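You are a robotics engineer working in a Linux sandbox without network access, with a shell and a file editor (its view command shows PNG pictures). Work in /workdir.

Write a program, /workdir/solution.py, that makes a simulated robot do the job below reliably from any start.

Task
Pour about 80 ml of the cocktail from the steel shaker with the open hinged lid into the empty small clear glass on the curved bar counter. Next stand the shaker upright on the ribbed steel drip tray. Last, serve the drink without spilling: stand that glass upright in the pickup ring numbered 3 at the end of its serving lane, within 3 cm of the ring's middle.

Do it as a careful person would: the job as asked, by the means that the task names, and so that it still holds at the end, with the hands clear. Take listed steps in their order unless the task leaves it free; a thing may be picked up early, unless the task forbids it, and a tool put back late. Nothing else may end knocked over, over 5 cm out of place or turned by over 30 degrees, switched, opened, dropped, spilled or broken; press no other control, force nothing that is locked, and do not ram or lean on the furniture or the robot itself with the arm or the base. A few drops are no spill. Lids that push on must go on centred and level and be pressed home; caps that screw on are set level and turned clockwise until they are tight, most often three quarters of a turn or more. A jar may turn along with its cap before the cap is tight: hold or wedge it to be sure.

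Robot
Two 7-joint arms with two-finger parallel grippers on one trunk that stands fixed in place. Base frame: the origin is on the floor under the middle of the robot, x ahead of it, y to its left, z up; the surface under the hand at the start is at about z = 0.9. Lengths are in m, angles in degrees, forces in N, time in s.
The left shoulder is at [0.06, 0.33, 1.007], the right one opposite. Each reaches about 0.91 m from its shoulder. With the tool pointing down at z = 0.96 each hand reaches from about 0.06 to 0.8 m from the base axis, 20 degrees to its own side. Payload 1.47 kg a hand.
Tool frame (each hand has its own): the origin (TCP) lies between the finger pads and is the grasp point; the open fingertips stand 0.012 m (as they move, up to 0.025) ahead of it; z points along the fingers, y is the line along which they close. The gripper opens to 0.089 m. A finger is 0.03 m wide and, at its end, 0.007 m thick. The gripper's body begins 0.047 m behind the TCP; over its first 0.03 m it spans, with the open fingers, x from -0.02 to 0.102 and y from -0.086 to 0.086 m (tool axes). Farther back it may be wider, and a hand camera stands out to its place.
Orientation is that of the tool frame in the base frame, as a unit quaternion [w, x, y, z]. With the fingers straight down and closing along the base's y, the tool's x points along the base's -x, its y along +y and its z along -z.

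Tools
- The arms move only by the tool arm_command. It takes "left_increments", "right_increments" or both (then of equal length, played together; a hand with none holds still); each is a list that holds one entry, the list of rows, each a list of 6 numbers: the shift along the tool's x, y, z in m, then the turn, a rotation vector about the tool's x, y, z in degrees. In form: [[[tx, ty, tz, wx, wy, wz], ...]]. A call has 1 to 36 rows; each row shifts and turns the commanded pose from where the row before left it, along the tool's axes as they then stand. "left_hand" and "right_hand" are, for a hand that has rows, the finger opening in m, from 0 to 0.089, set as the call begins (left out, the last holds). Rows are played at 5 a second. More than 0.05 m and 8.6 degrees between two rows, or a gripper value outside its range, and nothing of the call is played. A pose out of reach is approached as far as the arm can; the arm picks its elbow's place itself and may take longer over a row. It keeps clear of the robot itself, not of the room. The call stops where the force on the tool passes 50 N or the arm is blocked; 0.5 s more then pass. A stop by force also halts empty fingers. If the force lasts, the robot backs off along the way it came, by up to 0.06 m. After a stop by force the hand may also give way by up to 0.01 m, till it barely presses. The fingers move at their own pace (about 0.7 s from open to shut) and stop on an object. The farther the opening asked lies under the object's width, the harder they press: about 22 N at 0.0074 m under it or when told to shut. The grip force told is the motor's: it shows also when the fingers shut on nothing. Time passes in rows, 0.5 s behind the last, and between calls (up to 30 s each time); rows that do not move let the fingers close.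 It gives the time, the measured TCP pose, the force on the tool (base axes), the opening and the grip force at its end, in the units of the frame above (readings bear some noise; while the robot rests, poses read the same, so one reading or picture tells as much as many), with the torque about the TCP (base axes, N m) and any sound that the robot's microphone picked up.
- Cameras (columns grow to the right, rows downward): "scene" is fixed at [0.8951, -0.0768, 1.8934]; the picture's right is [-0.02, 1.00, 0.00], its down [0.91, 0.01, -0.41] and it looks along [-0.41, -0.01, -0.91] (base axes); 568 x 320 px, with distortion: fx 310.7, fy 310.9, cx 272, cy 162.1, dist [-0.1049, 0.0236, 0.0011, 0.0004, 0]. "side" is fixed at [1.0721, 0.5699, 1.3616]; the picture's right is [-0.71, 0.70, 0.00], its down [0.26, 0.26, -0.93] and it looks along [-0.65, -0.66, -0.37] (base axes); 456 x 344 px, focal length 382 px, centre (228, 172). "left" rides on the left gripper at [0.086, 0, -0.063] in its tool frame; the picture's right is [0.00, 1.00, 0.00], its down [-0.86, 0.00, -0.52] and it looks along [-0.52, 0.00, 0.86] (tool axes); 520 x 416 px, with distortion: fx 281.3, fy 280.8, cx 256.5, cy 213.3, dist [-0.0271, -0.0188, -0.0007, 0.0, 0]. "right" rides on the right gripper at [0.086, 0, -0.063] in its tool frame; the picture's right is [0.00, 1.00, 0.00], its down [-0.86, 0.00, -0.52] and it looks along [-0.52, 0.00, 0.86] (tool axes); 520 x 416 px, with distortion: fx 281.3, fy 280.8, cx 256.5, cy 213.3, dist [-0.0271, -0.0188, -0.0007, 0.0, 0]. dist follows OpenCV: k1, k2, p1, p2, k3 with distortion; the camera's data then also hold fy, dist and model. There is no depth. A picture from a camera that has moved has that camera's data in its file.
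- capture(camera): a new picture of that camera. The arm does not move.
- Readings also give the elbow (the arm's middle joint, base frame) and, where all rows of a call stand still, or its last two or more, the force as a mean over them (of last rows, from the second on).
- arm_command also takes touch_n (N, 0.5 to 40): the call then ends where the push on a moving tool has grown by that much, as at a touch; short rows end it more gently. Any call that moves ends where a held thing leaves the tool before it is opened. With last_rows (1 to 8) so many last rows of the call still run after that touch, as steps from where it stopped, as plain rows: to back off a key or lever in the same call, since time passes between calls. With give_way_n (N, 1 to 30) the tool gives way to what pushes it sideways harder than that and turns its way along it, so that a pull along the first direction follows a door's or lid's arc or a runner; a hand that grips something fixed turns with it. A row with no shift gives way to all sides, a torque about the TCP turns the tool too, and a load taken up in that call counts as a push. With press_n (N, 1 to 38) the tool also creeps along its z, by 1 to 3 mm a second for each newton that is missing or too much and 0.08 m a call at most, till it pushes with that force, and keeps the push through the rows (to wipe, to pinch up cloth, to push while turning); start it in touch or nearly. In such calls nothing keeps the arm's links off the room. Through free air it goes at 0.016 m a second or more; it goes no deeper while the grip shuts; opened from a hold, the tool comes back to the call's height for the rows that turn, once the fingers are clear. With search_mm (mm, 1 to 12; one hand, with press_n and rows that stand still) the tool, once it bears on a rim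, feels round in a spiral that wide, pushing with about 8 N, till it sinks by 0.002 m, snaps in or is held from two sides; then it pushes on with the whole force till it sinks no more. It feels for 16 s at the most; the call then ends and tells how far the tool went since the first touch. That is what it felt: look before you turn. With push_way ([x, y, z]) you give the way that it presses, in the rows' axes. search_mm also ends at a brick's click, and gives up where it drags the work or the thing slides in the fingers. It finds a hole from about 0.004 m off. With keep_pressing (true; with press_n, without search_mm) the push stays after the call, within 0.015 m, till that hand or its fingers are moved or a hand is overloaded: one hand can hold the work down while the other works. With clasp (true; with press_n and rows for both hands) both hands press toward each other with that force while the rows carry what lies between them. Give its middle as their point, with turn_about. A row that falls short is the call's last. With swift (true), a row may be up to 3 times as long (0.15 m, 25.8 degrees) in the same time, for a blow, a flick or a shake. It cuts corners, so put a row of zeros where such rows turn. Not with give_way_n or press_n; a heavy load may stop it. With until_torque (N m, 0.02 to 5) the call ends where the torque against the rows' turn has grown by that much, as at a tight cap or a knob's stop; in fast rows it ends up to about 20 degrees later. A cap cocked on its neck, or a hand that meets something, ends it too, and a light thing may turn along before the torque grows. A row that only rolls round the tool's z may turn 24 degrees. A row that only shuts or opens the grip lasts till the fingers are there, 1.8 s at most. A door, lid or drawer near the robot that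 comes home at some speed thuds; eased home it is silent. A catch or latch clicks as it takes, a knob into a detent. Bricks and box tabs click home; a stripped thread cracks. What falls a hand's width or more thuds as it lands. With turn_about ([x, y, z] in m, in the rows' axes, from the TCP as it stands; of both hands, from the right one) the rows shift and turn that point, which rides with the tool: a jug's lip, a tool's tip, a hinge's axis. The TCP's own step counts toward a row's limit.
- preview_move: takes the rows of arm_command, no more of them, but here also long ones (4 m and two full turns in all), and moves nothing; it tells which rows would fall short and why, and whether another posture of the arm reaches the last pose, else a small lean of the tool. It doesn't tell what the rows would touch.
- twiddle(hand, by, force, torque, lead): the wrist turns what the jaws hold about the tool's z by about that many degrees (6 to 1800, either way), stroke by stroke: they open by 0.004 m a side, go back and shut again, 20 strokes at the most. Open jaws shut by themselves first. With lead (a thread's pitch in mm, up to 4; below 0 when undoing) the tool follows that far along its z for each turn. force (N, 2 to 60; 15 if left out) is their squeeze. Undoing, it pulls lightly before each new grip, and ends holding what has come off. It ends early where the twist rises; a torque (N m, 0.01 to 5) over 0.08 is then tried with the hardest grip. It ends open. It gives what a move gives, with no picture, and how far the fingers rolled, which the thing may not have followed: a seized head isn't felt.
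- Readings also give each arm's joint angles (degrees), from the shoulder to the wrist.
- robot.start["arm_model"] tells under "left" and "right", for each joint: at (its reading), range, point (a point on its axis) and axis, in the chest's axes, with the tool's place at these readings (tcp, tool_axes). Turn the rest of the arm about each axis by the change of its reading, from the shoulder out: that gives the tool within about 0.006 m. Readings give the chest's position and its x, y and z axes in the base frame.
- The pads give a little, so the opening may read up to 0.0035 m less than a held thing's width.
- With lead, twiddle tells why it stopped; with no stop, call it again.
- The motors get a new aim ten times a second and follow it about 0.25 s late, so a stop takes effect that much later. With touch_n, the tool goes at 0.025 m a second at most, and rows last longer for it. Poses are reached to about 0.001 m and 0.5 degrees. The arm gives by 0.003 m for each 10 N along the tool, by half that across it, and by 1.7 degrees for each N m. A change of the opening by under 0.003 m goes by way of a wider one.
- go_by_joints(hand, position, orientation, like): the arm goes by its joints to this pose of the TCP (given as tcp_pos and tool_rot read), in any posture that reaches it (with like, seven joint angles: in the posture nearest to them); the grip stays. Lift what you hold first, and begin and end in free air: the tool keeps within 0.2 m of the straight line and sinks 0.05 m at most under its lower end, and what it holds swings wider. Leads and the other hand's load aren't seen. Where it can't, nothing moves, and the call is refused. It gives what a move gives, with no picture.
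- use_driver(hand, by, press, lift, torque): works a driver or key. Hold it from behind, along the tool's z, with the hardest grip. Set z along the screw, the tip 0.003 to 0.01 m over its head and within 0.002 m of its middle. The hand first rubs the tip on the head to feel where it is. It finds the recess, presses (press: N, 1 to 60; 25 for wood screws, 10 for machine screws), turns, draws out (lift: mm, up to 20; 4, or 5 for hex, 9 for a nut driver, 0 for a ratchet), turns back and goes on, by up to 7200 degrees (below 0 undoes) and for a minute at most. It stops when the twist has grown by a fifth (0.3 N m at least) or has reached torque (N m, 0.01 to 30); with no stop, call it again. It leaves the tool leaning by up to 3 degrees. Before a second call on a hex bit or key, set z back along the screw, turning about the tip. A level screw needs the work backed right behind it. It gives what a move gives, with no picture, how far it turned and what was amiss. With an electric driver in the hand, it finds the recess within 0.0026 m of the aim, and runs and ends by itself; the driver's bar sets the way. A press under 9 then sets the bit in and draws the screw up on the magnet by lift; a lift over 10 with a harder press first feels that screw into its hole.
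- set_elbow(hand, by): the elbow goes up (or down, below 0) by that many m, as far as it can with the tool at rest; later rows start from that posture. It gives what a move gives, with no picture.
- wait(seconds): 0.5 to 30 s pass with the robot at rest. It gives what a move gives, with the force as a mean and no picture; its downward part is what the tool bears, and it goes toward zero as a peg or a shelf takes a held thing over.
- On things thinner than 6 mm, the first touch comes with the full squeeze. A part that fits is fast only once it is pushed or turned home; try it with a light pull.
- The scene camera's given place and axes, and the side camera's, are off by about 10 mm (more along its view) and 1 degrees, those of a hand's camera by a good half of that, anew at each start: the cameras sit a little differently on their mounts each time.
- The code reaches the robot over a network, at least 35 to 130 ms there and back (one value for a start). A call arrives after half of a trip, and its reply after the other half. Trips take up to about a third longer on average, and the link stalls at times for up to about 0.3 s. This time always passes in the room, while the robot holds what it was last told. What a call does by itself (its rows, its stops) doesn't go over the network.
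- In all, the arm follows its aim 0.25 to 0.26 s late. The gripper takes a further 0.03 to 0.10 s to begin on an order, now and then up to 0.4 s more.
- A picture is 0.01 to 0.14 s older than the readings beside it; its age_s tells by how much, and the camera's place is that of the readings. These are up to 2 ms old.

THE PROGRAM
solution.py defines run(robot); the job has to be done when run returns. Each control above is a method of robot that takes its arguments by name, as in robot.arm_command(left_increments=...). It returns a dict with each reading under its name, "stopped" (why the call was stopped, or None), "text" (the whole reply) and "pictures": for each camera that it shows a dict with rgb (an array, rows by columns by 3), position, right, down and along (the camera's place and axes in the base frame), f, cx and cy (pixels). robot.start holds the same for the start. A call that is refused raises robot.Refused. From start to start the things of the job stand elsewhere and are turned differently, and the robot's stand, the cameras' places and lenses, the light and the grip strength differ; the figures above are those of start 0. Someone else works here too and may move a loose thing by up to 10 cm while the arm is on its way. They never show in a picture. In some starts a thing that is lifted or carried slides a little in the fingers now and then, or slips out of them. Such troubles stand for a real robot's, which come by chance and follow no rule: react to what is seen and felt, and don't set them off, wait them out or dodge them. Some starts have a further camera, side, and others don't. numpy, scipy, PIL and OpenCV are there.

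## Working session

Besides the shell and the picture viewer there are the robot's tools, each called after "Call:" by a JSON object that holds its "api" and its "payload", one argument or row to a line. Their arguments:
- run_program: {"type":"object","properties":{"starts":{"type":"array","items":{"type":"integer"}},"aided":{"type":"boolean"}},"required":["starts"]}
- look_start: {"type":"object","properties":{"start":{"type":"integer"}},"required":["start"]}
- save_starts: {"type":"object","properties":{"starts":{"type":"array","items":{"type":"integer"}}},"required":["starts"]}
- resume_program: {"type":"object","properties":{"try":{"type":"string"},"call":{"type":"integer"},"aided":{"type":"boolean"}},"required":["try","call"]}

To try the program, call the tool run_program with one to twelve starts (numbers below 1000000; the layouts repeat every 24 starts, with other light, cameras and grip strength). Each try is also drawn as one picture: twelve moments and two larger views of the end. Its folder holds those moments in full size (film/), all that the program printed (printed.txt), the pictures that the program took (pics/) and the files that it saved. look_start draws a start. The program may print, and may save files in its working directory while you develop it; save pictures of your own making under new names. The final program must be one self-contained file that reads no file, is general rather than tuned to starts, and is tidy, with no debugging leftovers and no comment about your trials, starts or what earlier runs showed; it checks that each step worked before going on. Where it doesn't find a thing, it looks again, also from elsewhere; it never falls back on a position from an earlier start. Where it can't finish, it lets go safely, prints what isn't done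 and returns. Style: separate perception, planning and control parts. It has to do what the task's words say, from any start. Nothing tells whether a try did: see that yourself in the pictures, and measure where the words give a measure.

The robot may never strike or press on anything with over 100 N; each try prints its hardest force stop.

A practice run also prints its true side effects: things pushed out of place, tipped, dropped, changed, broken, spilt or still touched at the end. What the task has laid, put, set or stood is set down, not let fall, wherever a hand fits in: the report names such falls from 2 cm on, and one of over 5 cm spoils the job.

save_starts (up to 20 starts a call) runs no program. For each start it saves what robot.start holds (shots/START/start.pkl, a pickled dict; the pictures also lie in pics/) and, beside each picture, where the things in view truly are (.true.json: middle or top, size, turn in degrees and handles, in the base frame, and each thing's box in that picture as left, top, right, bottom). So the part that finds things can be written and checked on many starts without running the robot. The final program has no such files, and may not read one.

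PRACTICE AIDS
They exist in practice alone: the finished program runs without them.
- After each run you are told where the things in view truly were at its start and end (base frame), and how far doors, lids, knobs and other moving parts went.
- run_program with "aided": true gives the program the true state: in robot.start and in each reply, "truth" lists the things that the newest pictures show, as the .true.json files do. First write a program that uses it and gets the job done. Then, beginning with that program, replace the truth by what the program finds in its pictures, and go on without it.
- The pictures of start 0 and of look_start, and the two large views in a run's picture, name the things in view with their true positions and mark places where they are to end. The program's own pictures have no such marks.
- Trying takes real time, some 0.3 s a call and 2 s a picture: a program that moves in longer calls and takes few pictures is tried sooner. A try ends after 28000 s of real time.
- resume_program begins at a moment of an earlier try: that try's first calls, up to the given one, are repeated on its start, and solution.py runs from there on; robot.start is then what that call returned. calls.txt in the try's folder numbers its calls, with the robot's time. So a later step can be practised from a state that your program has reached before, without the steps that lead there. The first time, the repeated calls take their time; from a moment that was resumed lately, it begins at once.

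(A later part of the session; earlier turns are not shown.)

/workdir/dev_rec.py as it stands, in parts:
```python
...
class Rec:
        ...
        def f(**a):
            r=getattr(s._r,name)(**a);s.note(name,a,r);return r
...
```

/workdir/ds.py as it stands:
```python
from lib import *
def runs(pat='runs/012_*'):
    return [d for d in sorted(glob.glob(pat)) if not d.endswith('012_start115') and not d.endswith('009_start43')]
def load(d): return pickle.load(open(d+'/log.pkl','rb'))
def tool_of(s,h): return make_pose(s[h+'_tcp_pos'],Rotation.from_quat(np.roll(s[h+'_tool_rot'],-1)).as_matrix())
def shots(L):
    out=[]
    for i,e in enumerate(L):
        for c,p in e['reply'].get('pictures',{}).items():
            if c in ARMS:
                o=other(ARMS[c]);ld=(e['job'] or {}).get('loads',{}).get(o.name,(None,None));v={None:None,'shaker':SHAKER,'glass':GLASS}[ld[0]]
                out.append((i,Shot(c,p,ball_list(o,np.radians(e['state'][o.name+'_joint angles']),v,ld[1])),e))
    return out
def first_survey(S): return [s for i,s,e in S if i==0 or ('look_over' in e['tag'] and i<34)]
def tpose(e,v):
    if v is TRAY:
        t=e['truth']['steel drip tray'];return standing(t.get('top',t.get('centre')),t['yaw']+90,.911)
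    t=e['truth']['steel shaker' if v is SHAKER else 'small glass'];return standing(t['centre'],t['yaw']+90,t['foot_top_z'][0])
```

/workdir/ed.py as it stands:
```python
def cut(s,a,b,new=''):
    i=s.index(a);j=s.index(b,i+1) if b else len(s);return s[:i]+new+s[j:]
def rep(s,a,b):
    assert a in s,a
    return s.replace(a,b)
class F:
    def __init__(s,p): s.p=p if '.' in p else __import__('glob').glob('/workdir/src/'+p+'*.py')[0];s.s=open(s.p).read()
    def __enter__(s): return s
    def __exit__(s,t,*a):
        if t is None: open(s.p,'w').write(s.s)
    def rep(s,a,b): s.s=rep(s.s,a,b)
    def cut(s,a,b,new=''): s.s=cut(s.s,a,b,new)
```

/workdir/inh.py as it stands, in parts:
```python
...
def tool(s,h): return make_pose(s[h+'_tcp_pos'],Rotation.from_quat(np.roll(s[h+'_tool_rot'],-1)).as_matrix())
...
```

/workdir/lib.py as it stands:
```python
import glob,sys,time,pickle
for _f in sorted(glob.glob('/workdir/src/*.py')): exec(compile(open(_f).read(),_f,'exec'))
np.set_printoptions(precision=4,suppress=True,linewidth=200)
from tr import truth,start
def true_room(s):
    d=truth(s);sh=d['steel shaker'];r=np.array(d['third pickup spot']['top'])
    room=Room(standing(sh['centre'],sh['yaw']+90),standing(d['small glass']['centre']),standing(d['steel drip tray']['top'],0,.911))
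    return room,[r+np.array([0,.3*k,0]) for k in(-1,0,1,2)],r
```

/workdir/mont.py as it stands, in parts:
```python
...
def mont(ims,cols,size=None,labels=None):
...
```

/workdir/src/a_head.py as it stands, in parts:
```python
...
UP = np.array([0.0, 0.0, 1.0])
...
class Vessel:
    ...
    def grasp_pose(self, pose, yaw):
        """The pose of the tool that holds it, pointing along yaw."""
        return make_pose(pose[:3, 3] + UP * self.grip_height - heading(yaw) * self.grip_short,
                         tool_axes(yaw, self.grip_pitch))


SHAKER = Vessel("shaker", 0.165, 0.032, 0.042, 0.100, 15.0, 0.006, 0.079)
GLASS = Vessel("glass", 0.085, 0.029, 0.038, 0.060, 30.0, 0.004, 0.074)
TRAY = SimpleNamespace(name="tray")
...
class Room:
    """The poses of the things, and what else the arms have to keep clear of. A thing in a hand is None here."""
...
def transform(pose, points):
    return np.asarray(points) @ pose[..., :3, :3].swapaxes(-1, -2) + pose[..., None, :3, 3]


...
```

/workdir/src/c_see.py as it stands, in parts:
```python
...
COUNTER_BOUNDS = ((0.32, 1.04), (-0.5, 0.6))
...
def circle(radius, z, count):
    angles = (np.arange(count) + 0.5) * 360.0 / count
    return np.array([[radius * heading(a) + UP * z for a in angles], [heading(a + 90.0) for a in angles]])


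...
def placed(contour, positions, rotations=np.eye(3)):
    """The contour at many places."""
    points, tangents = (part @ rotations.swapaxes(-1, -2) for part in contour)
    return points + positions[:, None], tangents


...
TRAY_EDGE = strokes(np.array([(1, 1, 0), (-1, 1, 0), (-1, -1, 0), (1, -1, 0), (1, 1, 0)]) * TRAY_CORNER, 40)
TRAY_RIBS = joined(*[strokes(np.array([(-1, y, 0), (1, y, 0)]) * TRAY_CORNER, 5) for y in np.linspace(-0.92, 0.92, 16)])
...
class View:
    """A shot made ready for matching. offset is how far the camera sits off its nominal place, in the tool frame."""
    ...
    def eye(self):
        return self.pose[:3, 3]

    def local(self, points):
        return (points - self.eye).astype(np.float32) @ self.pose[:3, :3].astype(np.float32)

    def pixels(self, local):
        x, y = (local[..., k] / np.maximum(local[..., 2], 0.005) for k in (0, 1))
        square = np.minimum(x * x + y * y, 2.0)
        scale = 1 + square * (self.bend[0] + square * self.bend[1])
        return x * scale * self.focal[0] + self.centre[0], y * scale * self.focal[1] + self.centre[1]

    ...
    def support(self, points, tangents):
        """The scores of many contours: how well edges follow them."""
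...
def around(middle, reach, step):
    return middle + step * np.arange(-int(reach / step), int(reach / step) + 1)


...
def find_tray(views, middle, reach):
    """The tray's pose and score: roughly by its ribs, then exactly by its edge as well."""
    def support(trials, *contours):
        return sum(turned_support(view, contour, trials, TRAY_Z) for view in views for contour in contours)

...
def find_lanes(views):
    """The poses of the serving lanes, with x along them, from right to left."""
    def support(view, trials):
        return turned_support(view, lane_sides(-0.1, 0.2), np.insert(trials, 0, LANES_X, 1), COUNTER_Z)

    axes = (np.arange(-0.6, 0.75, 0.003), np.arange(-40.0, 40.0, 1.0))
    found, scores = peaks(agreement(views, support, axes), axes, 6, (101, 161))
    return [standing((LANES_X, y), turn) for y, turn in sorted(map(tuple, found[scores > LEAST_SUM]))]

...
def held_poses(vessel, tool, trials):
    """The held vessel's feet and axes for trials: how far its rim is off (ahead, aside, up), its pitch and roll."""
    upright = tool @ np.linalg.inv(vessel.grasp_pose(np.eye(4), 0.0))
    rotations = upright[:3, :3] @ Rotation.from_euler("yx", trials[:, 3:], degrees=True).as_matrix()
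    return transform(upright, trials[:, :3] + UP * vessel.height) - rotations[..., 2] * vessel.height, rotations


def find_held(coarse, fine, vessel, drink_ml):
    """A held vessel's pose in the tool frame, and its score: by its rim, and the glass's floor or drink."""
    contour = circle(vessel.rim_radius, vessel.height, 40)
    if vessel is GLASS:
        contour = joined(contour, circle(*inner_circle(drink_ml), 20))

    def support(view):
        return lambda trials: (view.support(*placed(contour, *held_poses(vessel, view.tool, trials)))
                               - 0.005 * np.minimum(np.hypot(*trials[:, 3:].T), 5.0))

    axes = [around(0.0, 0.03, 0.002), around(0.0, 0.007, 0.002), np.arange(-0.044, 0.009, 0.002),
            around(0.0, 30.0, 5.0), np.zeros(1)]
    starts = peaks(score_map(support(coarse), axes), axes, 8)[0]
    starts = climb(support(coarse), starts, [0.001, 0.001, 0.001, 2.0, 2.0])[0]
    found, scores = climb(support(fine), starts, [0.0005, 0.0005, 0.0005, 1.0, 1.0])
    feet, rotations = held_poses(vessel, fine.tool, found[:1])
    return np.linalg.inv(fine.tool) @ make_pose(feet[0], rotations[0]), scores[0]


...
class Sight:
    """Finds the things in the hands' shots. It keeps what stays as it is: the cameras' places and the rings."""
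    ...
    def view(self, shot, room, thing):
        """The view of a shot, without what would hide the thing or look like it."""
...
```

Call:
{"api": "run_program", "payload": {
  "starts": [125,129,130,133,134,135,136,137,138,140,142,143],
  "aided": true
}}

```text
start 125: the program ran to its end; ended at 546 s after 197 calls; force stops 0; side effects: none; picture: runs/013_start125/film.png
truly, at the start (base frame, m): steel shaker middle [0.466, 0.031, 0.983], turned 81.0 degrees; small glass middle [0.632, 0.001, 0.943], turned -107.0 degrees; steel drip tray top [0.359, -0.21, 0.91], turned -90.0 degrees; third pickup spot top [0.792, 0.074, 0.9], turned 174.0 degrees; shaker lid middle [0.396, 0.042, 1.112], turned to 115.2 degrees (shut 0.0, open 120.0); steel drip tray middle [0.359, -0.21, 0.905], turned -90.0 degrees
truly, at the end (base frame, m): steel shaker middle [0.356, -0.209, 0.994], turned 118.0 degrees; small glass middle [0.798, 0.075, 0.943], turned -97.0 degrees; steel drip tray top [0.359, -0.21, 0.91], turned -90.0 degrees; third pickup spot top [0.792, 0.074, 0.9], turned 174.0 degrees; shaker lid middle [0.292, -0.243, 1.122], turned to 117.0 degrees (shut 0.0, open 120.0)
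truly, parts that move: shaker lid turns from 0 (shut) to 120 (open) degrees: 115.2 at the start, 115.2 to 118.6 on the way, 117 at the end
  score 25 survey 1.45
  score 25 survey 1.32
  score 25 survey 1.52
  score 25 survey 2.13
t=30 call 26 step shaker left pours [ 0.357 -0.208  0.911] m 0.020
  LOW 42 find 0.18
  LOW 44 find 0.00
  LOW 46 find 0.01
Setback: the shaker has slid in the fingers.
t=117 call 57 step shaker left pours [ 0.357 -0.208  0.911] m 0.020
  LOW 73 find 0.00
  LOW 75 find 0.01
Setback: the shaker has slid in the fingers.
  find 93 shaker score 0.41 shift 18
t=238 call 94 step shaker left pours [ 0.357 -0.208  0.911] m 0.020
  LOW 111 find 0.00
  LOW 113 find 0.02
  gauge w0 362: expected 42, weighed 46 -> 45
  LOW 134 level 0.00
  gauge w0 362: expected 63, weighed 78 -> 75
  LOW 139 level 0.00
  gauge w0 362: expected 78, weighed 87 -> 83
  LOW 144 level 0.00
t=475 call 162 step glass left  [0.798 0.076 0.9  ] m 0.044
Done: 83 ml served.
sim 546 s, real 1707 s, cpu 130 s, 198 calls

start 129: the program ran to its end; ended at 370 s after 132 calls; force stops 0; side effects: none; picture: runs/013_start129/film.png
truly, at the start (base frame, m): steel shaker middle [0.663, 0.123, 0.983], turned -22.0 degrees; small glass middle [0.823, -0.122, 0.943], turned -5.0 degrees; steel drip tray top [0.51, -0.076, 0.91], turned -90.0 degrees; third pickup spot top [0.792, 0.074, 0.9], turned 174.0 degrees; shaker lid middle [0.689, 0.189, 1.112], turned to 115.2 degrees (shut 0.0, open 120.0); steel drip tray middle [0.51, -0.076, 0.905], turned -90.0 degrees
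truly, at the end (base frame, m): steel shaker middle [0.511, -0.074, 0.994], turned -45.0 degrees; small glass middle [0.794, 0.073, 0.943], turned 20.0 degrees; steel drip tray top [0.51, -0.076, 0.91], turned -90.0 degrees; third pickup spot top [0.792, 0.074, 0.9], turned 174.0 degrees
truly, parts that move: shaker lid turns from 0 (shut) to 120 (open) degrees: 115.2 at the start, 113.3 to 116.3 on the way, 113.6 at the end
  score 26 survey 2.54
  score 26 survey 2.11
  score 26 survey 2.87
  score 26 survey 1.78
t=30 call 27 step shaker left pours [ 0.509 -0.073  0.911] m 0.020
  LOW 42 find 0.09
  LOW 44 find 0.07
  gauge w0 362: expected 42, weighed 37 -> 38
  level 50.3 -> 45.0 (bias 4.5)
  gauge w0 363: expected 63, weighed 65 -> 64
  level 61.7 -> 59.7 (bias 2.9)
  gauge w0 362: expected 70, weighed 72 -> 71
  level 71.3 -> 69.4 (bias 2.3)
  gauge w0 362: expected 75, weighed 86 -> 80
  level 80.2 -> 79.2 (bias 1.2)
t=302 call 97 step glass right  [0.795 0.073 0.9  ] m 0.027
Done: 79 ml served.
sim 370 s, real 1631 s, cpu 77 s, 133 calls

start 130: the program ran to its end; ended at 413 s after 154 calls; force stops 0; side effects: none; picture: runs/013_start130/film.png
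truly, at the start (base frame, m): steel shaker middle [0.817, 0.234, 0.983], turned -158.0 degrees; small glass middle [0.849, -0.217, 0.943], turned 109.0 degrees; steel drip tray top [0.608, -0.21, 0.91], turned -90.0 degrees; third pickup spot top [0.792, 0.074, 0.9], turned 174.0 degrees
truly, at the end (base frame, m): steel shaker middle [0.609, -0.207, 0.994], turned 165.0 degrees; small glass middle [0.792, 0.07, 0.943], turned 159.0 degrees; steel drip tray top [0.608, -0.21, 0.91], turned -90.0 degrees; third pickup spot top [0.792, 0.074, 0.9], turned 174.0 degrees; shaker lid middle [0.59, -0.275, 1.123], turned to 114.7 degrees (shut 0.0, open 120.0)
truly, parts that move: shaker lid turns from 0 (shut) to 120 (open) degrees: 115.2 at the start, 114.4 to 116.4 on the way, 114.7 at the end
  score 25 survey 2.40
  score 25 survey 1.66
  score 25 survey 1.86
  score 25 survey 0.73
t=28 call 26 step glass right  [0.68 0.06 0.9 ] m 0.044
t=114 call 54 step shaker left pours [ 0.609 -0.209  0.911] m 0.020
  LOW 70 find 0.03
  LOW 72 find 0.08
  gauge w0 354: expected 42, weighed 41 -> 41
  level 50.8 -> 46.8 (bias 3.4)
  gauge w0 356: expected 64, weighed 60 -> 61
  level 68.3 -> 63.5 (bias 4.4)
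  gauge w0 356: expected 72, weighed 81 -> 77
  level 86.4 -> 81.1 (bias 4.4)
t=341 call 120 step glass left  [0.795 0.073 0.9  ] m 0.044
Done: 81 ml served.
sim 413 s, real 1486 s, cpu 95 s, 155 calls

start 133: the program ran to its end; ended at 335 s after 122 calls; force stops 0; side effects: none; picture: runs/013_start133/film.png
truly, at the start (base frame, m): steel shaker middle [0.427, 0.145, 0.983], turned -110.0 degrees; small glass middle [0.734, 0.068, 0.943], turned -117.0 degrees; steel drip tray top [0.51, -0.209, 0.91], turned -90.0 degrees; third pickup spot top [0.792, 0.274, 0.9], turned 174.0 degrees; shaker lid middle [0.494, 0.121, 1.112], turned to 115.2 degrees (shut 0.0, open 120.0); steel drip tray middle [0.51, -0.209, 0.905], turned -90.0 degrees
truly, at the end (base frame, m): steel shaker middle [0.511, -0.21, 0.994], turned -112.0 degrees; small glass middle [0.795, 0.271, 0.943], turned -100.0 degrees; steel drip tray top [0.51, -0.209, 0.91], turned -90.0 degrees; third pickup spot top [0.792, 0.274, 0.9], turned 174.0 degrees
truly, parts that move: shaker lid turns from 0 (shut) to 120 (open) degrees: 115.2 at the start, 114.3 to 116.4 on the way, 114.5 at the end
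  score 26 survey 2.34
  score 26 survey 1.19
  score 26 survey 2.46
  score 26 survey 2.19
t=30 call 27 step shaker right pours [ 0.508 -0.209  0.911] m 0.020
  LOW 39 find 0.05
  LOW 41 find 0.05
  gauge w0 361: expected 42, weighed 39 -> 39
  level 44.1 -> 42.0 (bias 1.8)
  gauge w0 361: expected 62, weighed 71 -> 68
  level 63.4 -> 64.3 (bias -0.2)
  gauge w0 360: expected 72, weighed 84 -> 79
  level 74.9 -> 77.1 (bias -1.7)
t=271 call 88 step glass left  [0.795 0.271 0.9  ] m 0.044
Done: 77 ml served.
sim 335 s, real 1198 s, cpu 75 s, 123 calls

start 134: the program ran to its end; ended at 379 s after 134 calls; force stops 0; side effects: none; picture: runs/013_start134/film.png
truly, at the start (base frame, m): steel shaker middle [0.405, -0.044, 0.983], turned 83.0 degrees; small glass middle [0.777, 0.001, 0.943], turned 170.0 degrees; steel drip tray top [0.51, -0.291, 0.91], turned -90.0 degrees; third pickup spot top [0.792, 0.124, 0.9], turned 174.0 degrees; shaker lid middle [0.335, -0.035, 1.112], turned to 115.2 degrees (shut 0.0, open 120.0)
truly, at the end (base frame, m): steel shaker middle [0.51, -0.287, 0.994], turned 108.0 degrees; small glass middle [0.798, 0.124, 0.943], turned -177.0 degrees; steel drip tray top [0.51, -0.291, 0.91], turned -90.0 degrees; third pickup spot top [0.792, 0.124, 0.9], turned 174.0 degrees; shaker lid middle [0.443, -0.308, 1.123], turned to 114.3 degrees (shut 0.0, open 120.0)
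truly, parts that move: shaker lid turns from 0 (shut) to 120 (open) degrees: 115.2 at the start, 113.8 to 116.8 on the way, 114.3 at the end
  score 25 survey 2.07
  score 25 survey 1.06
  score 25 survey 1.64
  score 25 survey 2.28
t=28 call 26 step shaker left pours [ 0.512 -0.286  0.911] m 0.020
  LOW 44 find 0.03
  LOW 46 find 0.03
  gauge w0 357: expected 42, weighed 55 -> 53
  LOW 67 level 0.17
  gauge w0 357: expected 67, weighed 69 -> 68
  LOW 72 level 0.15
  gauge w0 357: expected 74, weighed 78 -> 77
  LOW 77 level 0.14
  gauge w0 357: expected 80, weighed 89 -> 85
  LOW 82 level 0.13
t=308 call 100 step glass left  [0.798 0.124 0.9  ] m 0.044
Done: 85 ml served.
sim 378 s, real 1399 s, cpu 81 s, 135 calls

start 135: the program ran to its end; ended at 442 s after 159 calls; force stops 0; side effects: none; picture: runs/013_start135/film.png
truly, at the start (base frame, m): steel shaker middle [0.537, 0.175, 0.983], turned 0.0 degrees; small glass middle [0.728, -0.081, 0.943], turned -144.0 degrees; steel drip tray top [0.51, -0.274, 0.91], turned -90.0 degrees; third pickup spot top [0.792, 0.124, 0.9], turned 174.0 degrees; shaker lid middle [0.537, 0.246, 1.112], turned to 115.2 degrees (shut 0.0, open 120.0); steel drip tray middle [0.51, -0.274, 0.905], turned -90.0 degrees
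truly, at the end (base frame, m): steel shaker middle [0.512, -0.273, 0.994], turned -78.0 degrees; small glass middle [0.801, 0.123, 0.943], turned -120.0 degrees; steel drip tray top [0.51, -0.274, 0.91], turned -90.0 degrees; third pickup spot top [0.792, 0.124, 0.9], turned 174.0 degrees; shaker lid middle [0.581, -0.258, 1.123], turned to 113.9 degrees (shut 0.0, open 120.0)
truly, parts that move: shaker lid turns from 0 (shut) to 120 (open) degrees: 115.2 at the start, 113.5 to 116.2 on the way, 113.9 at the end
  score 25 survey 2.11
  score 25 survey 1.54
  score 25 survey 1.76
  score 25 survey 2.15
t=28 call 26 step shaker right pours [ 0.512 -0.274  0.911] m 0.020
  LOW 38 find 0.13
  LOW 40 find 0.20
  gauge w0 363: expected 42, weighed 17 -> 19
  LOW 61 level 0.00
  gauge w0 363: expected 51, weighed 50 -> 50
  LOW 67 level 0.00
  gauge w0 363: expected 66, weighed 67 -> 66
  LOW 72 level 0.00
  gauge w0 363: expected 73, weighed 76 -> 75
  LOW 77 level 0.00
  gauge w0 363: expected 78, weighed 96 -> 88
  LOW 82 level 0.00
t=324 call 99 step glass left  [0.801 0.127 0.9  ] m 0.044
Setback: the glass has slid in the fingers.
t=386 call 131 step glass left  [0.801 0.127 0.9  ] m 0.044
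Setback: the glass has slid in the fingers.
Done: 88 ml served.
sim 442 s, real 1886 s, cpu 95 s, 160 calls

start 136: the program ran to its end; ended at 387 s after 134 calls; force stops 0; side effects: none; picture: runs/013_start136/film.png
truly, at the start (base frame, m): steel shaker middle [0.618, 0.337, 0.983], turned -59.0 degrees; small glass middle [0.833, 0.161, 0.943], turned -155.0 degrees; steel drip tray top [0.46, -0.105, 0.91], turned -90.0 degrees; third pickup spot top [0.742, 0.324, 0.9], turned 174.0 degrees; steel drip tray middle [0.46, -0.105, 0.905], turned -90.0 degrees; shaker lid middle [0.679, 0.374, 1.112], turned to 115.2 degrees (shut 0.0, open 120.0)
truly, at the end (base frame, m): steel shaker middle [0.456, -0.1, 0.994], turned -150.0 degrees; small glass middle [0.747, 0.322, 0.943], turned -144.0 degrees; steel drip tray top [0.46, -0.105, 0.91], turned -90.0 degrees; third pickup spot top [0.742, 0.324, 0.9], turned 174.0 degrees
truly, parts that move: shaker lid turns from 0 (shut) to 120 (open) degrees: 115.2 at the start, 115.2 to 116.5 on the way, 116.5 at the end
  score 25 survey 2.02
  score 25 survey 1.67
  score 25 survey 1.72
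  score 25 survey 2.12
t=31 call 26 step shaker left pours [ 0.456 -0.102  0.911] m 0.020
  LOW 43 find 0.00
  LOW 45 find 0.10
  gauge w0 363: expected 42, weighed 43 -> 43
  level 41.1 -> 41.8 (bias -0.5)
  gauge w0 362: expected 62, weighed 68 -> 66
  level 66.2 -> 66.9 (bias -0.8)
  gauge w0 362: expected 74, weighed 82 -> 78
  level 73.0 -> 75.8 (bias -2.2)
  gauge w0 362: expected 79, weighed 80 -> 79
  level 77.0 -> 79.4 (bias -2.3)
t=314 call 98 step glass left  [0.747 0.321 0.9  ] m 0.044
Done: 79 ml served.
sim 387 s, real 1512 s, cpu 77 s, 135 calls

start 137: the program ran to its end; ended at 380 s after 138 calls; force stops 0; side effects: none; picture: runs/013_start137/film.png
truly, at the start (base frame, m): steel shaker middle [0.532, 0.064, 0.983], turned 142.0 degrees; small glass middle [0.583, -0.365, 0.943], turned 67.0 degrees; steel drip tray top [0.377, -0.21, 0.91], turned -90.0 degrees; third pickup spot top [0.792, 0.074, 0.9], turned 174.0 degrees; shaker lid middle [0.489, 0.008, 1.112], turned to 115.2 degrees (shut 0.0, open 120.0); steel drip tray middle [0.377, -0.21, 0.905], turned -90.0 degrees
truly, at the end (base frame, m): steel shaker middle [0.375, -0.209, 0.994], turned 136.0 degrees; small glass middle [0.797, 0.074, 0.943], turned 126.0 degrees; steel drip tray top [0.377, -0.21, 0.91], turned -90.0 degrees; third pickup spot top [0.792, 0.074, 0.9], turned 174.0 degrees; shaker lid middle [0.326, -0.259, 1.123], turned to 114.3 degrees (shut 0.0, open 120.0)
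truly, parts that move: shaker lid turns from 0 (shut) to 120 (open) degrees: 115.2 at the start, 113.9 to 116.8 on the way, 114.3 at the end
  score 25 survey 1.75
  score 25 survey 1.72
  score 25 survey 2.07
  score 25 survey 1.35
t=27 call 26 step shaker left pours [ 0.375 -0.209  0.911] m 0.020
  LOW 43 find 0.09
  LOW 45 find 0.14
JOINTS off 54 [-79.  78. 101.  56. -15. 107. -80.] [ -1. -11. -17.   1.  16.  -2.  -9.]
  gauge w0 361: expected 42, weighed 49 -> 48
  LOW 68 level 0.19
  gauge w0 361: expected 65, weighed 58 -> 60
  level 70.2 -> 65.5 (bias 3.9)
  gauge w0 362: expected 73, weighed 75 -> 74
  level 80.0 -> 75.5 (bias 4.2)
  gauge w0 363: expected 78, weighed 75 -> 77
  level 82.5 -> 77.6 (bias 4.7)
t=311 call 104 step glass left  [0.798 0.073 0.9  ] m 0.023
Done: 78 ml served.
sim 380 s, real 1418 s, cpu 86 s, 139 calls

start 138: the program ran to its end; ended at 550 s after 227 calls; force stops 0; side effects: none; picture: runs/013_start138/film.png
truly, at the start (base frame, m): steel shaker middle [0.485, -0.02, 0.983], turned -62.0 degrees; small glass middle [0.889, -0.244, 0.943], turned 147.0 degrees; steel drip tray top [0.51, -0.299, 0.91], turned -90.0 degrees; third pickup spot top [0.792, 0.074, 0.9], turned 174.0 degrees; shaker lid middle [0.547, 0.014, 1.112], turned to 115.2 degrees (shut 0.0, open 120.0); steel drip tray middle [0.51, -0.299, 0.905], turned -90.0 degrees
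truly, at the end (base frame, m): steel shaker middle [0.51, -0.301, 0.994], turned -114.0 degrees; small glass middle [0.801, 0.073, 0.943], turned -165.0 degrees; steel drip tray top [0.51, -0.299, 0.91], turned -90.0 degrees; third pickup spot top [0.792, 0.074, 0.9], turned 174.0 degrees; shaker lid middle [0.578, -0.33, 1.122], turned to 118.6 degrees (shut 0.0, open 120.0)
truly, parts that move: shaker lid turns from 0 (shut) to 120 (open) degrees: 115.2 at the start, 115.2 to 120 on the way, 118.6 at the end
  score 25 survey 2.03
  score 25 survey 1.47
  score 25 survey 2.69
  score 25 survey 0.52
t=27 call 26 step shaker right pours [ 0.51  -0.299  0.911] m 0.020
  LOW 40 find 0.00
  LOW 42 find 0.02
Setback: the shaker has slid in the fingers.
  find 52 shaker score 0.14 shift 23
t=103 call 53 step shaker right pours [ 0.51  -0.299  0.911] m 0.020
  LOW 63 find 0.00
  LOW 65 find 0.03
Setback: the shaker has slid in the fingers.
t=146 call 76 step shaker right pours [ 0.51  -0.299  0.911] m 0.020
  LOW 86 find 0.00
  LOW 88 find 0.05
Setback: the shaker has slid in the fingers.
t=190 call 99 step shaker right pours [ 0.51  -0.299  0.911] m 0.020
  LOW 109 find 0.00
  LOW 111 find 0.05
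Setback: the shaker has slid in the fingers.
  find 121 shaker score 0.23 shift 22
t=237 call 122 step shaker right pours [ 0.51  -0.299  0.911] m 0.020
  LOW 134 find 0.00
  LOW 136 find 0.05
  gauge w0 363: expected 42, weighed 29 -> 30
  LOW 158 level 0.10
  gauge w0 363: expected 56, weighed 65 -> 63
  level 58.9 -> 60.8 (bias -1.6)
  gauge w0 362: expected 71, weighed 72 -> 72
  level 72.8 -> 73.6 (bias -1.2)
  gauge w0 362: expected 77, weighed 87 -> 81
  level 78.4 -> 80.9 (bias -2.4)
t=481 call 190 step glass right  [0.801 0.073 0.9  ] m 0.019
  find 199 glass score 0.42 shift 14
Done: 81 ml served.
sim 550 s, real 1825 s, cpu 128 s, 228 calls

start 140: the program ran to its end; ended at 374 s after 133 calls; force stops 0; side effects: none; picture: runs/013_start140/film.png
truly, at the start (base frame, m): steel shaker middle [0.722, -0.085, 0.983], turned 156.0 degrees; small glass middle [0.74, -0.275, 0.943], turned 127.0 degrees; steel drip tray top [0.51, -0.285, 0.91], turned -90.0 degrees; third pickup spot top [0.792, 0.124, 0.9], turned 174.0 degrees; shaker lid middle [0.693, -0.15, 1.112], turned to 115.2 degrees (shut 0.0, open 120.0); steel drip tray middle [0.51, -0.285, 0.905], turned -90.0 degrees
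truly, at the end (base frame, m): steel shaker middle [0.51, -0.284, 0.994], turned -154.0 degrees; small glass middle [0.796, 0.122, 0.943], turned -146.0 degrees; steel drip tray top [0.51, -0.285, 0.91], turned -90.0 degrees; third pickup spot top [0.792, 0.124, 0.9], turned 174.0 degrees; shaker lid middle [0.541, -0.347, 1.124], turned to 113.5 degrees (shut 0.0, open 120.0)
truly, parts that move: shaker lid turns from 0 (shut) to 120 (open) degrees: 115.2 at the start, 113.3 to 116.2 on the way, 113.5 at the end
  score 26 survey 2.05
  score 26 survey 2.40
  score 26 survey 2.32
  score 26 survey 1.76
t=28 call 27 step shaker right pours [ 0.508 -0.287  0.911] m 0.019
  LOW 41 find 0.02
  LOW 43 find 0.03
  gauge w0 364: expected 42, weighed 42 -> 42
  LOW 64 level 0.15
  gauge w0 365: expected 62, weighed 50 -> 52
  LOW 69 level 0.12
  gauge w0 364: expected 67, weighed 72 -> 70
  LOW 74 level 0.13
  gauge w0 364: expected 75, weighed 85 -> 81
  LOW 79 level 0.14
t=303 call 96 step glass right  [0.795 0.121 0.9  ] m 0.030
Done: 81 ml served.
sim 374 s, real 1427 s, cpu 76 s, 134 calls

start 142: the program ran to its end; ended at 414 s after 154 calls; force stops 0; side effects: none; picture: runs/013_start142/film.png
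truly, at the start (base frame, m): steel shaker middle [0.559, 0.106, 0.983], turned -94.0 degrees; small glass middle [0.907, -0.173, 0.943], turned -101.0 degrees; steel drip tray top [0.691, -0.31, 0.91], turned -90.0 degrees; third pickup spot top [0.792, -0.026, 0.9], turned 174.0 degrees; shaker lid middle [0.63, 0.101, 1.112], turned to 115.2 degrees (shut 0.0, open 120.0)
truly, at the end (base frame, m): steel shaker middle [0.695, -0.305, 0.994], turned -103.0 degrees; small glass middle [0.798, -0.027, 0.943], turned -57.0 degrees; steel drip tray top [0.691, -0.31, 0.91], turned -90.0 degrees; third pickup spot top [0.792, -0.026, 0.9], turned 174.0 degrees
truly, parts that move: shaker lid turns from 0 (shut) to 120 (open) degrees: 115.2 at the start, 115.2 to 119.2 on the way, 117.9 at the end
  score 26 survey 1.46
  score 26 survey 1.95
  score 26 survey 4.59
  score 26 survey 1.98
t=29 call 27 step shaker right pours [ 0.73  -0.303  0.911] m 0.020
  LOW 39 find 0.16
  LOW 41 find 0.14
Setback: the shaker has slid in the fingers.
t=103 call 52 step shaker right pours [ 0.73  -0.303  0.911] m 0.020
  LOW 62 find 0.14
  LOW 64 find 0.16
  gauge w0 363: expected 42, weighed 48 -> 47
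  LOW 85 level 0.00
  gauge w0 363: expected 64, weighed 69 -> 67
  LOW 90 level 0.16
  gauge w0 363: expected 74, weighed 79 -> 77
  LOW 95 level 0.19
  gauge w0 363: expected 80, weighed 82 -> 81
  LOW 100 level 0.16
  find 107 tray score 0.32 shift 37
t=346 call 118 step glass right  [ 0.798 -0.026  0.9  ] m 0.021
Done: 81 ml served.
sim 414 s, real 1544 s, cpu 89 s, 155 calls

start 143: the program ran to its end; ended at 346 s after 129 calls; force stops 0; side effects: none; picture: runs/013_start143/film.png
truly, at the start (base frame, m): steel shaker middle [0.701, 0.093, 0.983], turned -171.0 degrees; small glass middle [0.493, -0.011, 0.943], turned -55.0 degrees; steel drip tray top [0.473, -0.16, 0.91], turned -90.0 degrees; third pickup spot top [0.792, 0.124, 0.9], turned 174.0 degrees; steel drip tray middle [0.473, -0.16, 0.905], turned -90.0 degrees
truly, at the end (base frame, m): steel shaker middle [0.478, -0.152, 0.994], turned -177.0 degrees; small glass middle [0.798, 0.126, 0.943], turned -51.0 degrees; steel drip tray top [0.473, -0.16, 0.91], turned -90.0 degrees; third pickup spot top [0.792, 0.124, 0.9], turned 174.0 degrees; shaker lid middle [0.481, -0.223, 1.123], turned to 114.7 degrees (shut 0.0, open 120.0)
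truly, parts that move: shaker lid turns from 0 (shut) to 120 (open) degrees: 115.2 at the start, 114.3 to 116.3 on the way, 114.7 at the end
  score 25 survey 2.22
  score 25 survey 2.33
  score 25 survey 3.80
  score 25 survey 1.37
t=29 call 26 step shaker left pours [ 0.474 -0.155  0.911] m 0.020
  LOW 41 find 0.13
  LOW 43 find 0.13
  gauge w0 362: expected 42, weighed 31 -> 32
  level 29.6 -> 30.7 (bias -0.9)
  gauge w0 361: expected 56, weighed 73 -> 69
  LOW 70 level 0.16
  gauge w0 361: expected 75, weighed 94 -> 86
  LOW 75 level 0.17
JOINTS off 84 [-55.  74. 103.  45. -12. 122. -80.] [ -0. -12. -26.   1.  21.  -1. -11.]
t=280 call 94 step glass left  [0.798 0.124 0.9  ] m 0.033
Done: 86 ml served.
sim 346 s, real 1269 s, cpu 73 s, 130 calls
```

```bash
cd /workdir
cat > k1.py <<'E'
from ds import *
for d in runs(sys.argv[1]):
    L=load(d);SC=pickle.load(open(d+'/scores.pkl','rb'));o=''
    for i,t,sc,_,G in SC:
        if t!='held': continue
        e=L[i];h=e['args']['camera'];n=e['job']['loads'][h][0];v=SHAKER if n=='shaker' else GLASS;tool=tool_of(e['state'],h);tt=e['truth']['steel shaker' if v is SHAKER else 'small glass']
        U=np.linalg.inv(v.grasp_pose(np.eye(4),0.));R=np.linalg.inv(U)@G;c=transform(R,[UP*v.height/2])[0]-UP*v.height/2;ct=transform(np.linalg.inv(tool@U),[tt['centre']])[0]-UP*v.height/2
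        lean=np.degrees(np.arccos(min(1,R[2,2])));w=np.degrees(np.arccos(min(1,(tool@G)[2,2])))
        if np.abs(c).max()>.005 or np.abs(ct).max()>.005 or lean>4 or sc<.25: o+='\n   %d %s %s sc %.2f seen %s lean %.0f (%.0f,%.0f) | true %s tilt %s vs %.0f w %.1f'%(i,n[0],e['tag'].split('>')[-4],sc,(c*1000).round(),lean,np.degrees(R[0,2]),np.degrees(R[1,2]),(ct*1000).round(),tt['tilt'],w,e['state'][h+'_grip_width']*1000)
    print(d[-3:],o)
E
OMP_NUM_THREADS=1 python k1.py 'runs/013_*'
```

```text
125 
   50 s pick_up sc 0.47 seen [ 6. -2.  8.] lean 14 (13,-3) | true [ 1. -0.  0.] tilt 0 vs 14 w 79.0
   87 s pour sc 0.66 seen [ 8. -9.  7.] lean 15 (14,1) | true [ 1.  0. -2.] tilt 1 vs 15 w 80.1
   88 s recover sc 0.67 seen [  8. -10.   7.] lean 15 (14,1) | true [ 1.  0. -2.] tilt 1 vs 15 w 80.1
   117 s pick_up sc 0.70 seen [ 6.  1. -9.] lean 2 (2,-1) | true [ 6.  1. -9.] tilt 3 vs 3 w 78.9
   125 s pour sc 0.64 seen [  8.   1. -10.] lean 3 (2,-1) | true [ 7.  0. -8.] tilt 1 vs 1 w 78.9
   129 s tip sc 0.66 seen [ 7.  1. -9.] lean 3 (3,-1) | true [ 6. -0. -8.] tilt 51 vs 50 w 78.9
   135 s tip sc 0.60 seen [ 6.  1. -9.] lean 4 (4,-2) | true [ 7.  0. -8.] tilt 79 vs 78 w 78.9
   140 s tip sc 0.63 seen [ 7.  0. -9.] lean 3 (3,-1) | true [ 7.  0. -8.] tilt 81 vs 80 w 78.9
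   147 s pour sc 0.61 seen [ 7.  0. -9.] lean 3 (3,-1) | true [ 7.  1. -9.] tilt 1 vs 0 w 78.9
   155 s carry sc 0.62 seen [ 7.  0. -9.] lean 3 (3,-1) | true [ 7.  0. -8.] tilt 1 vs 1 w 78.9
129 
130 
133 
134 
135 
   124 g pick_up sc 0.59 seen [ -1.  -0. -14.] lean 2 (-1,0) | true [ -1.  -1. -15.] tilt 1 vs 1 w 77.3
   125 g recover sc 0.61 seen [ -1.  -0. -14.] lean 1 (-1,0) | true [ -2.  -0. -15.] tilt 1 vs 1 w 77.3
   151 g carry sc 0.49 seen [  1.  -1. -27.] lean 2 (-2,1) | true [  0.  -1. -28.] tilt 3 vs 2 w 75.9
   152 g recover sc 0.49 seen [  1.  -1. -27.] lean 2 (-2,1) | true [  0.  -1. -28.] tilt 3 vs 2 w 75.9
136 
137 
138 
   46 s pick_up sc 0.44 seen [ 2. -1.  9.] lean 18 (18,2) | true [-1.  1.  1.] tilt 0 vs 18 w 79.6
   47 s recover sc 0.42 seen [ 2. -1.  9.] lean 18 (18,2) | true [-1.  1.  1.] tilt 0 vs 18 w 79.6
   69 s pick_up sc 0.57 seen [  3.   1. -27.] lean 2 (1,-1) | true [  3.   2. -27.] tilt 2 vs 2 w 80.8
   70 s recover sc 0.55 seen [  3.   1. -27.] lean 2 (1,-1) | true [  3.   2. -27.] tilt 2 vs 2 w 80.8
   92 s pick_up sc 0.47 seen [ -2.   0. -18.] lean 1 (1,0) | true [ -2.  -0. -19.] tilt 1 vs 1 w 80.3
   93 s recover sc 0.48 seen [ -2.   0. -18.] lean 1 (1,0) | true [ -2.  -0. -19.] tilt 1 vs 1 w 80.3
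   115 s pick_up sc 0.48 seen [ 2. -1.  9.] lean 18 (18,2) | true [0. 0. 1.] tilt 1 vs 18 w 78.7
   116 s recover sc 0.48 seen [ 2. -2.  9.] lean 18 (18,2) | true [0. 0. 1.] tilt 1 vs 18 w 78.7
140 
142 
   45 s pick_up sc 0.67 seen [ -1.   1. -17.] lean 2 (0,-1) | true [ -2.   0. -16.] tilt 1 vs 2 w 80.9
   46 s recover sc 0.68 seen [ -1.   1. -17.] lean 2 (0,-1) | true [ -2.   0. -16.] tilt 1 vs 2 w 80.9
143 
```

```bash
cd /workdir && cat > k2.py <<'E'
from ds import *;from cam import gam;from mont import *
ims=[];lab=[]
for a in sys.argv[1:]:
    r,i=a.split(':');i=int(i);d=glob.glob('runs/'+r)[0];L=load(d);off=pickle.load(open(d+'/sight.pkl','rb'))[0];SC=pickle.load(open(d+'/scores.pkl','rb'))
    _,s,e=[x for x in shots(L) if x[0]==i][0];w=View(s,off[s.hand]);G=[x[4] for x in SC if x[0]==i and x[1]=='held'][0]
    v=SHAKER if e['job']['loads'][s.hand][0]=='shaker' else GLASS
    im=cv2.resize(gam(w.rgb,.7),None,fx=1.4,fy=1.4,interpolation=cv2.INTER_CUBIC);tt=e['truth']['steel shaker' if v is SHAKER else 'small glass']
    P0=w.tool@np.linalg.inv(v.grasp_pose(np.eye(4),0.));P0[:3,3]+=np.array(tt['centre'])-transform(P0,[UP*v.height/2])[0]
    for P,col in((w.tool@G,(0,0,255)),(P0,(0,255,0))):
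        for c in(circle(v.rim_radius,v.height,40),)+((circle(.0415,.124,40),) if v is SHAKER and col[1] else ()):
            for u,b in zip(*w.pixels(w.local(transform(P,c[0])))): cv2.circle(im,(int(u*1.4),int(b*1.4)),1,col,-1)
    ims.append(im);lab.append(a)
cv2.imwrite('v/a.png',mont(ims,2,labels=lab))
E
OMP_NUM_THREADS=1 python k2.py '013*125:50' '013*125:87' '013*138:46' '013*138:69'
```

```text
(no output)
```

View /workdir/v/a.png

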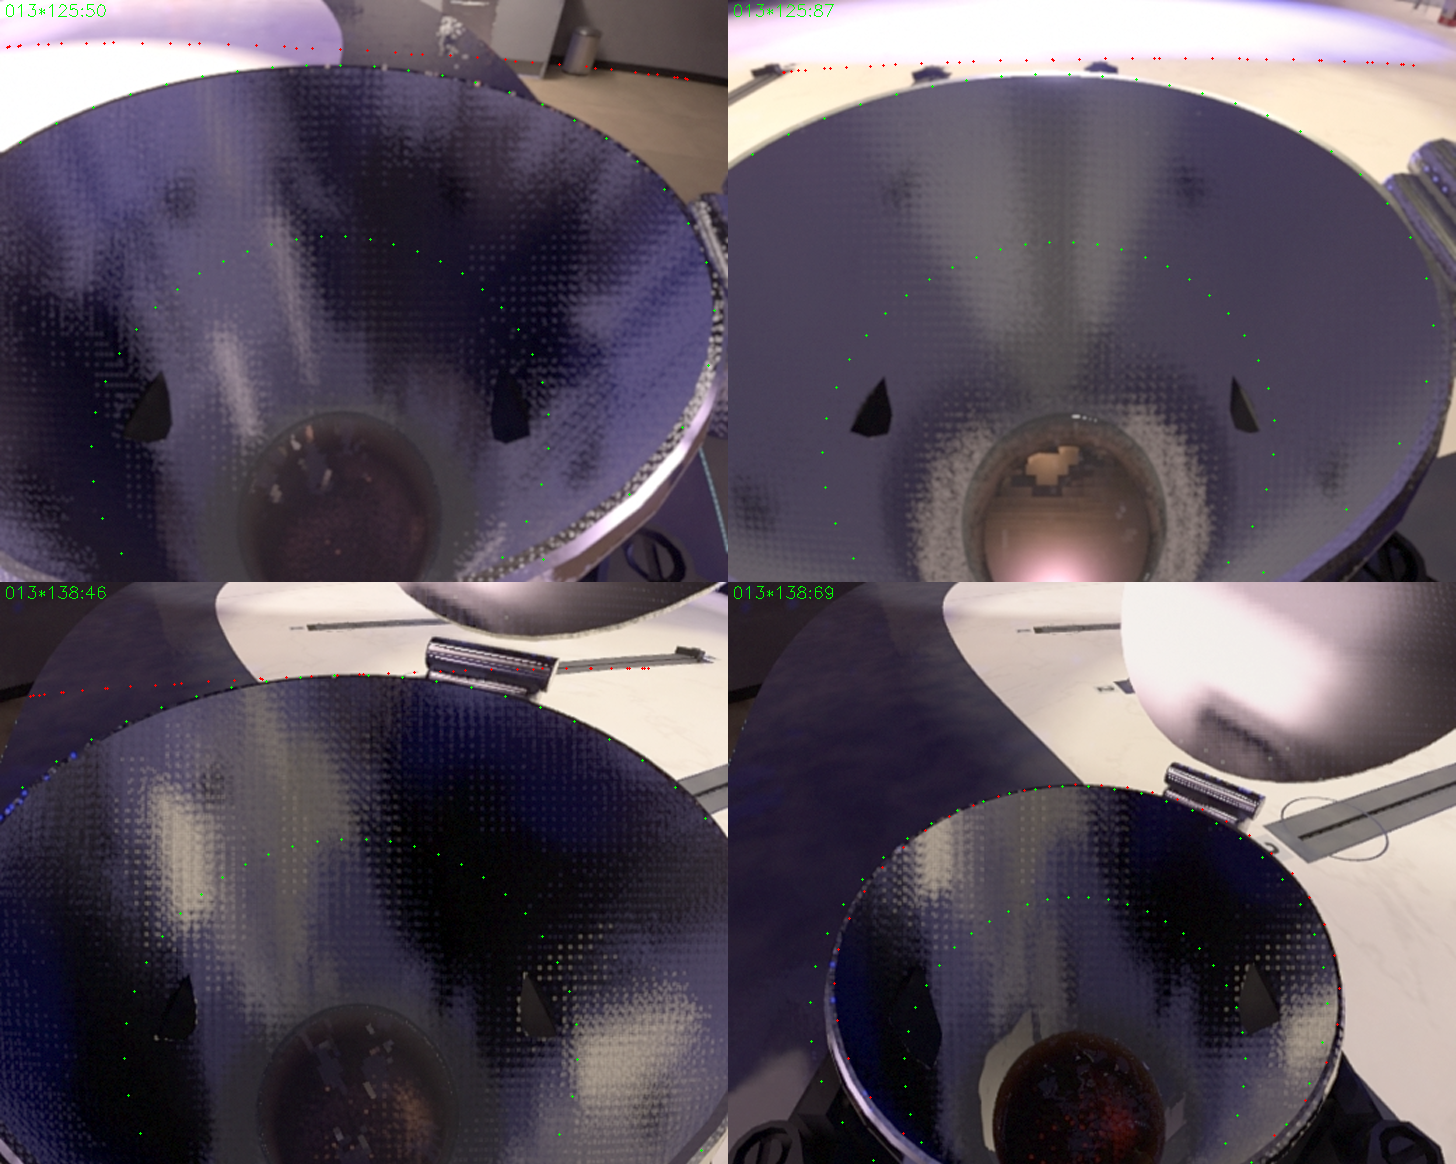

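```bash
cd /workdir && python - <<'E'
from ed import *
with F('c') as f:
    f.cut('''    def support(view):
        return lambda trials: (view.support(*placed(contour, *held''','''    axes = [around(0.0, 0.03''','''    def support(view, trials):
        feet, rotations = held_poses(vessel, view.tool, trials)
        looks_in = ((view.eye - feet) * rotations[..., 2]).sum(1) > vessel.height + 0.012
        return view.support(*placed(contour, feet, rotations)) * looks_in - 0.005 * np.hypot(*trials[:, 3:].T)

''')
    f.s=f.s.replace("support(coarse)","partial(support, coarse)").replace("support(fine)","partial(support, fine)")
E
cat > k3.py <<'E'
from ds import *
for d in runs(sys.argv[2])[int(sys.argv[1])::2]:
    L=load(d);z=Sight();z.offsets=pickle.load(open(d+'/sight.pkl','rb'))[0];o='';n=0
    for i,s,e in shots(L):
        nm,g=(e['job'] or {'loads':{s.hand:(None,0)}})['loads'][s.hand]
        if nm is None or '>tip>' in e['tag']: continue
        v=SHAKER if nm=='shaker' else GLASS;ml=80.*any('nod_to' in x['tag'] for x in L[:i]);c,f=View(s,z.offsets[s.hand],3.),View(s,z.offsets[s.hand]);G,sc=find_held(c,f,v,ml);tool=f.tool;n+=1
        tt=e['truth']['steel shaker' if v is SHAKER else 'small glass'];err=transform(tool@G,[UP*v.height/2])[0]-tt['centre'];w=np.degrees(np.arccos(min(1,(tool@G)[2,2])))
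        if np.abs(err).max()>.003 or abs(w-tt['tilt'])>3 or sc<.25: o+=' [%d %s sc %.2f err %s tilt %.0f/%s]'%(i,nm[0],sc,(err*1000).round(),w,tt['tilt'])
    print(d[-3:],n,o,flush=True)
E
export OMP_NUM_THREADS=1; python k3.py 0 'runs/01[23]_*' > o0.txt 2>&1 & python k3.py 1 'runs/01[23]_*' > o1.txt 2>&1; wait; cat o0.txt o1.txt
cat > k4.py <<'E'
from ds import *;from cam import gam;from mont import *
d=glob.glob('runs/'+sys.argv[1])[0];L=load(d);S=shots(L);F=first_survey(S);z=Sight();z.offsets=pickle.load(open(d+'/sight.pkl','rb'))[0]
V=[z.view(s,Room(),None) for s in F];T=tpose(S[len(F)-1][2],TRAY);P,sc=find_tray(V,np.mean(COUNTER_BOUNDS,1),np.ptp(COUNTER_BOUNDS,axis=1)/2);print(P[:2,3],T[:2,3],sc,find_tray(V,T[:2,3],(.021,.021))[1]);ims=[]
for w in V:
    im=gam(w.rgb)
    for Q,col in((P,(0,0,255)),(T,(0,255,0))):
        for u,v in zip(*w.pixels(w.local(transform(Q,TRAY_EDGE[0])))): cv2.circle(im,(int(u),int(v)),1,col,-1)
    ims.append(im)
    print([round(float(w.support(*placed(c,Q[None,:3,3],Q[:3,:3]))[0]),2) for Q in(P,T) for c in(TRAY_RIBS,TRAY_EDGE)])
cv2.imwrite('v/a.png',mont(ims[2:],3))
E
python k4.py '013*142'
```

```text
100 5  [116 g sc 0.47 err [-0.  1.  1.] tilt 3/0]
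103 5 
107 7 
117 7 
t97 5 
t99 7 
129 6 
133 6 
135 9 
137 6 
140 6 
143 6 
102 5  [117 g sc 0.45 err [1. 1. 1.] tilt 4/0] [119 g sc 0.38 err [1. 1. 1.] tilt 3/0]
104 10 
108 7 
t96 10  [202 g sc 0.39 err [ 1.  1. -0.] tilt 4/0] [204 g sc 0.40 err [ 4. -1.  0.] tilt 8/0]
t98 5 
125 11 
130 8 
134 6 
136 6 
138 14 
142 8 
[ 0.7304 -0.3031] [ 0.691 -0.31 ] 1.4624668 2.6148643
[0.39, -0.25, 0.45, 0.52]
[0.27, 0.01, 0.26, 0.28]
[0.0, 0.0, 0.0, 0.0]
[0.27, -0.06, 0.26, 0.27]
[0.27, -0.08, 0.29, 0.11]
[0.36, -0.02, 0.42, 0.49]
[0.3, 0.24, 0.23, 0.13]
[0.36, 0.12, 0.39, 0.06]
```

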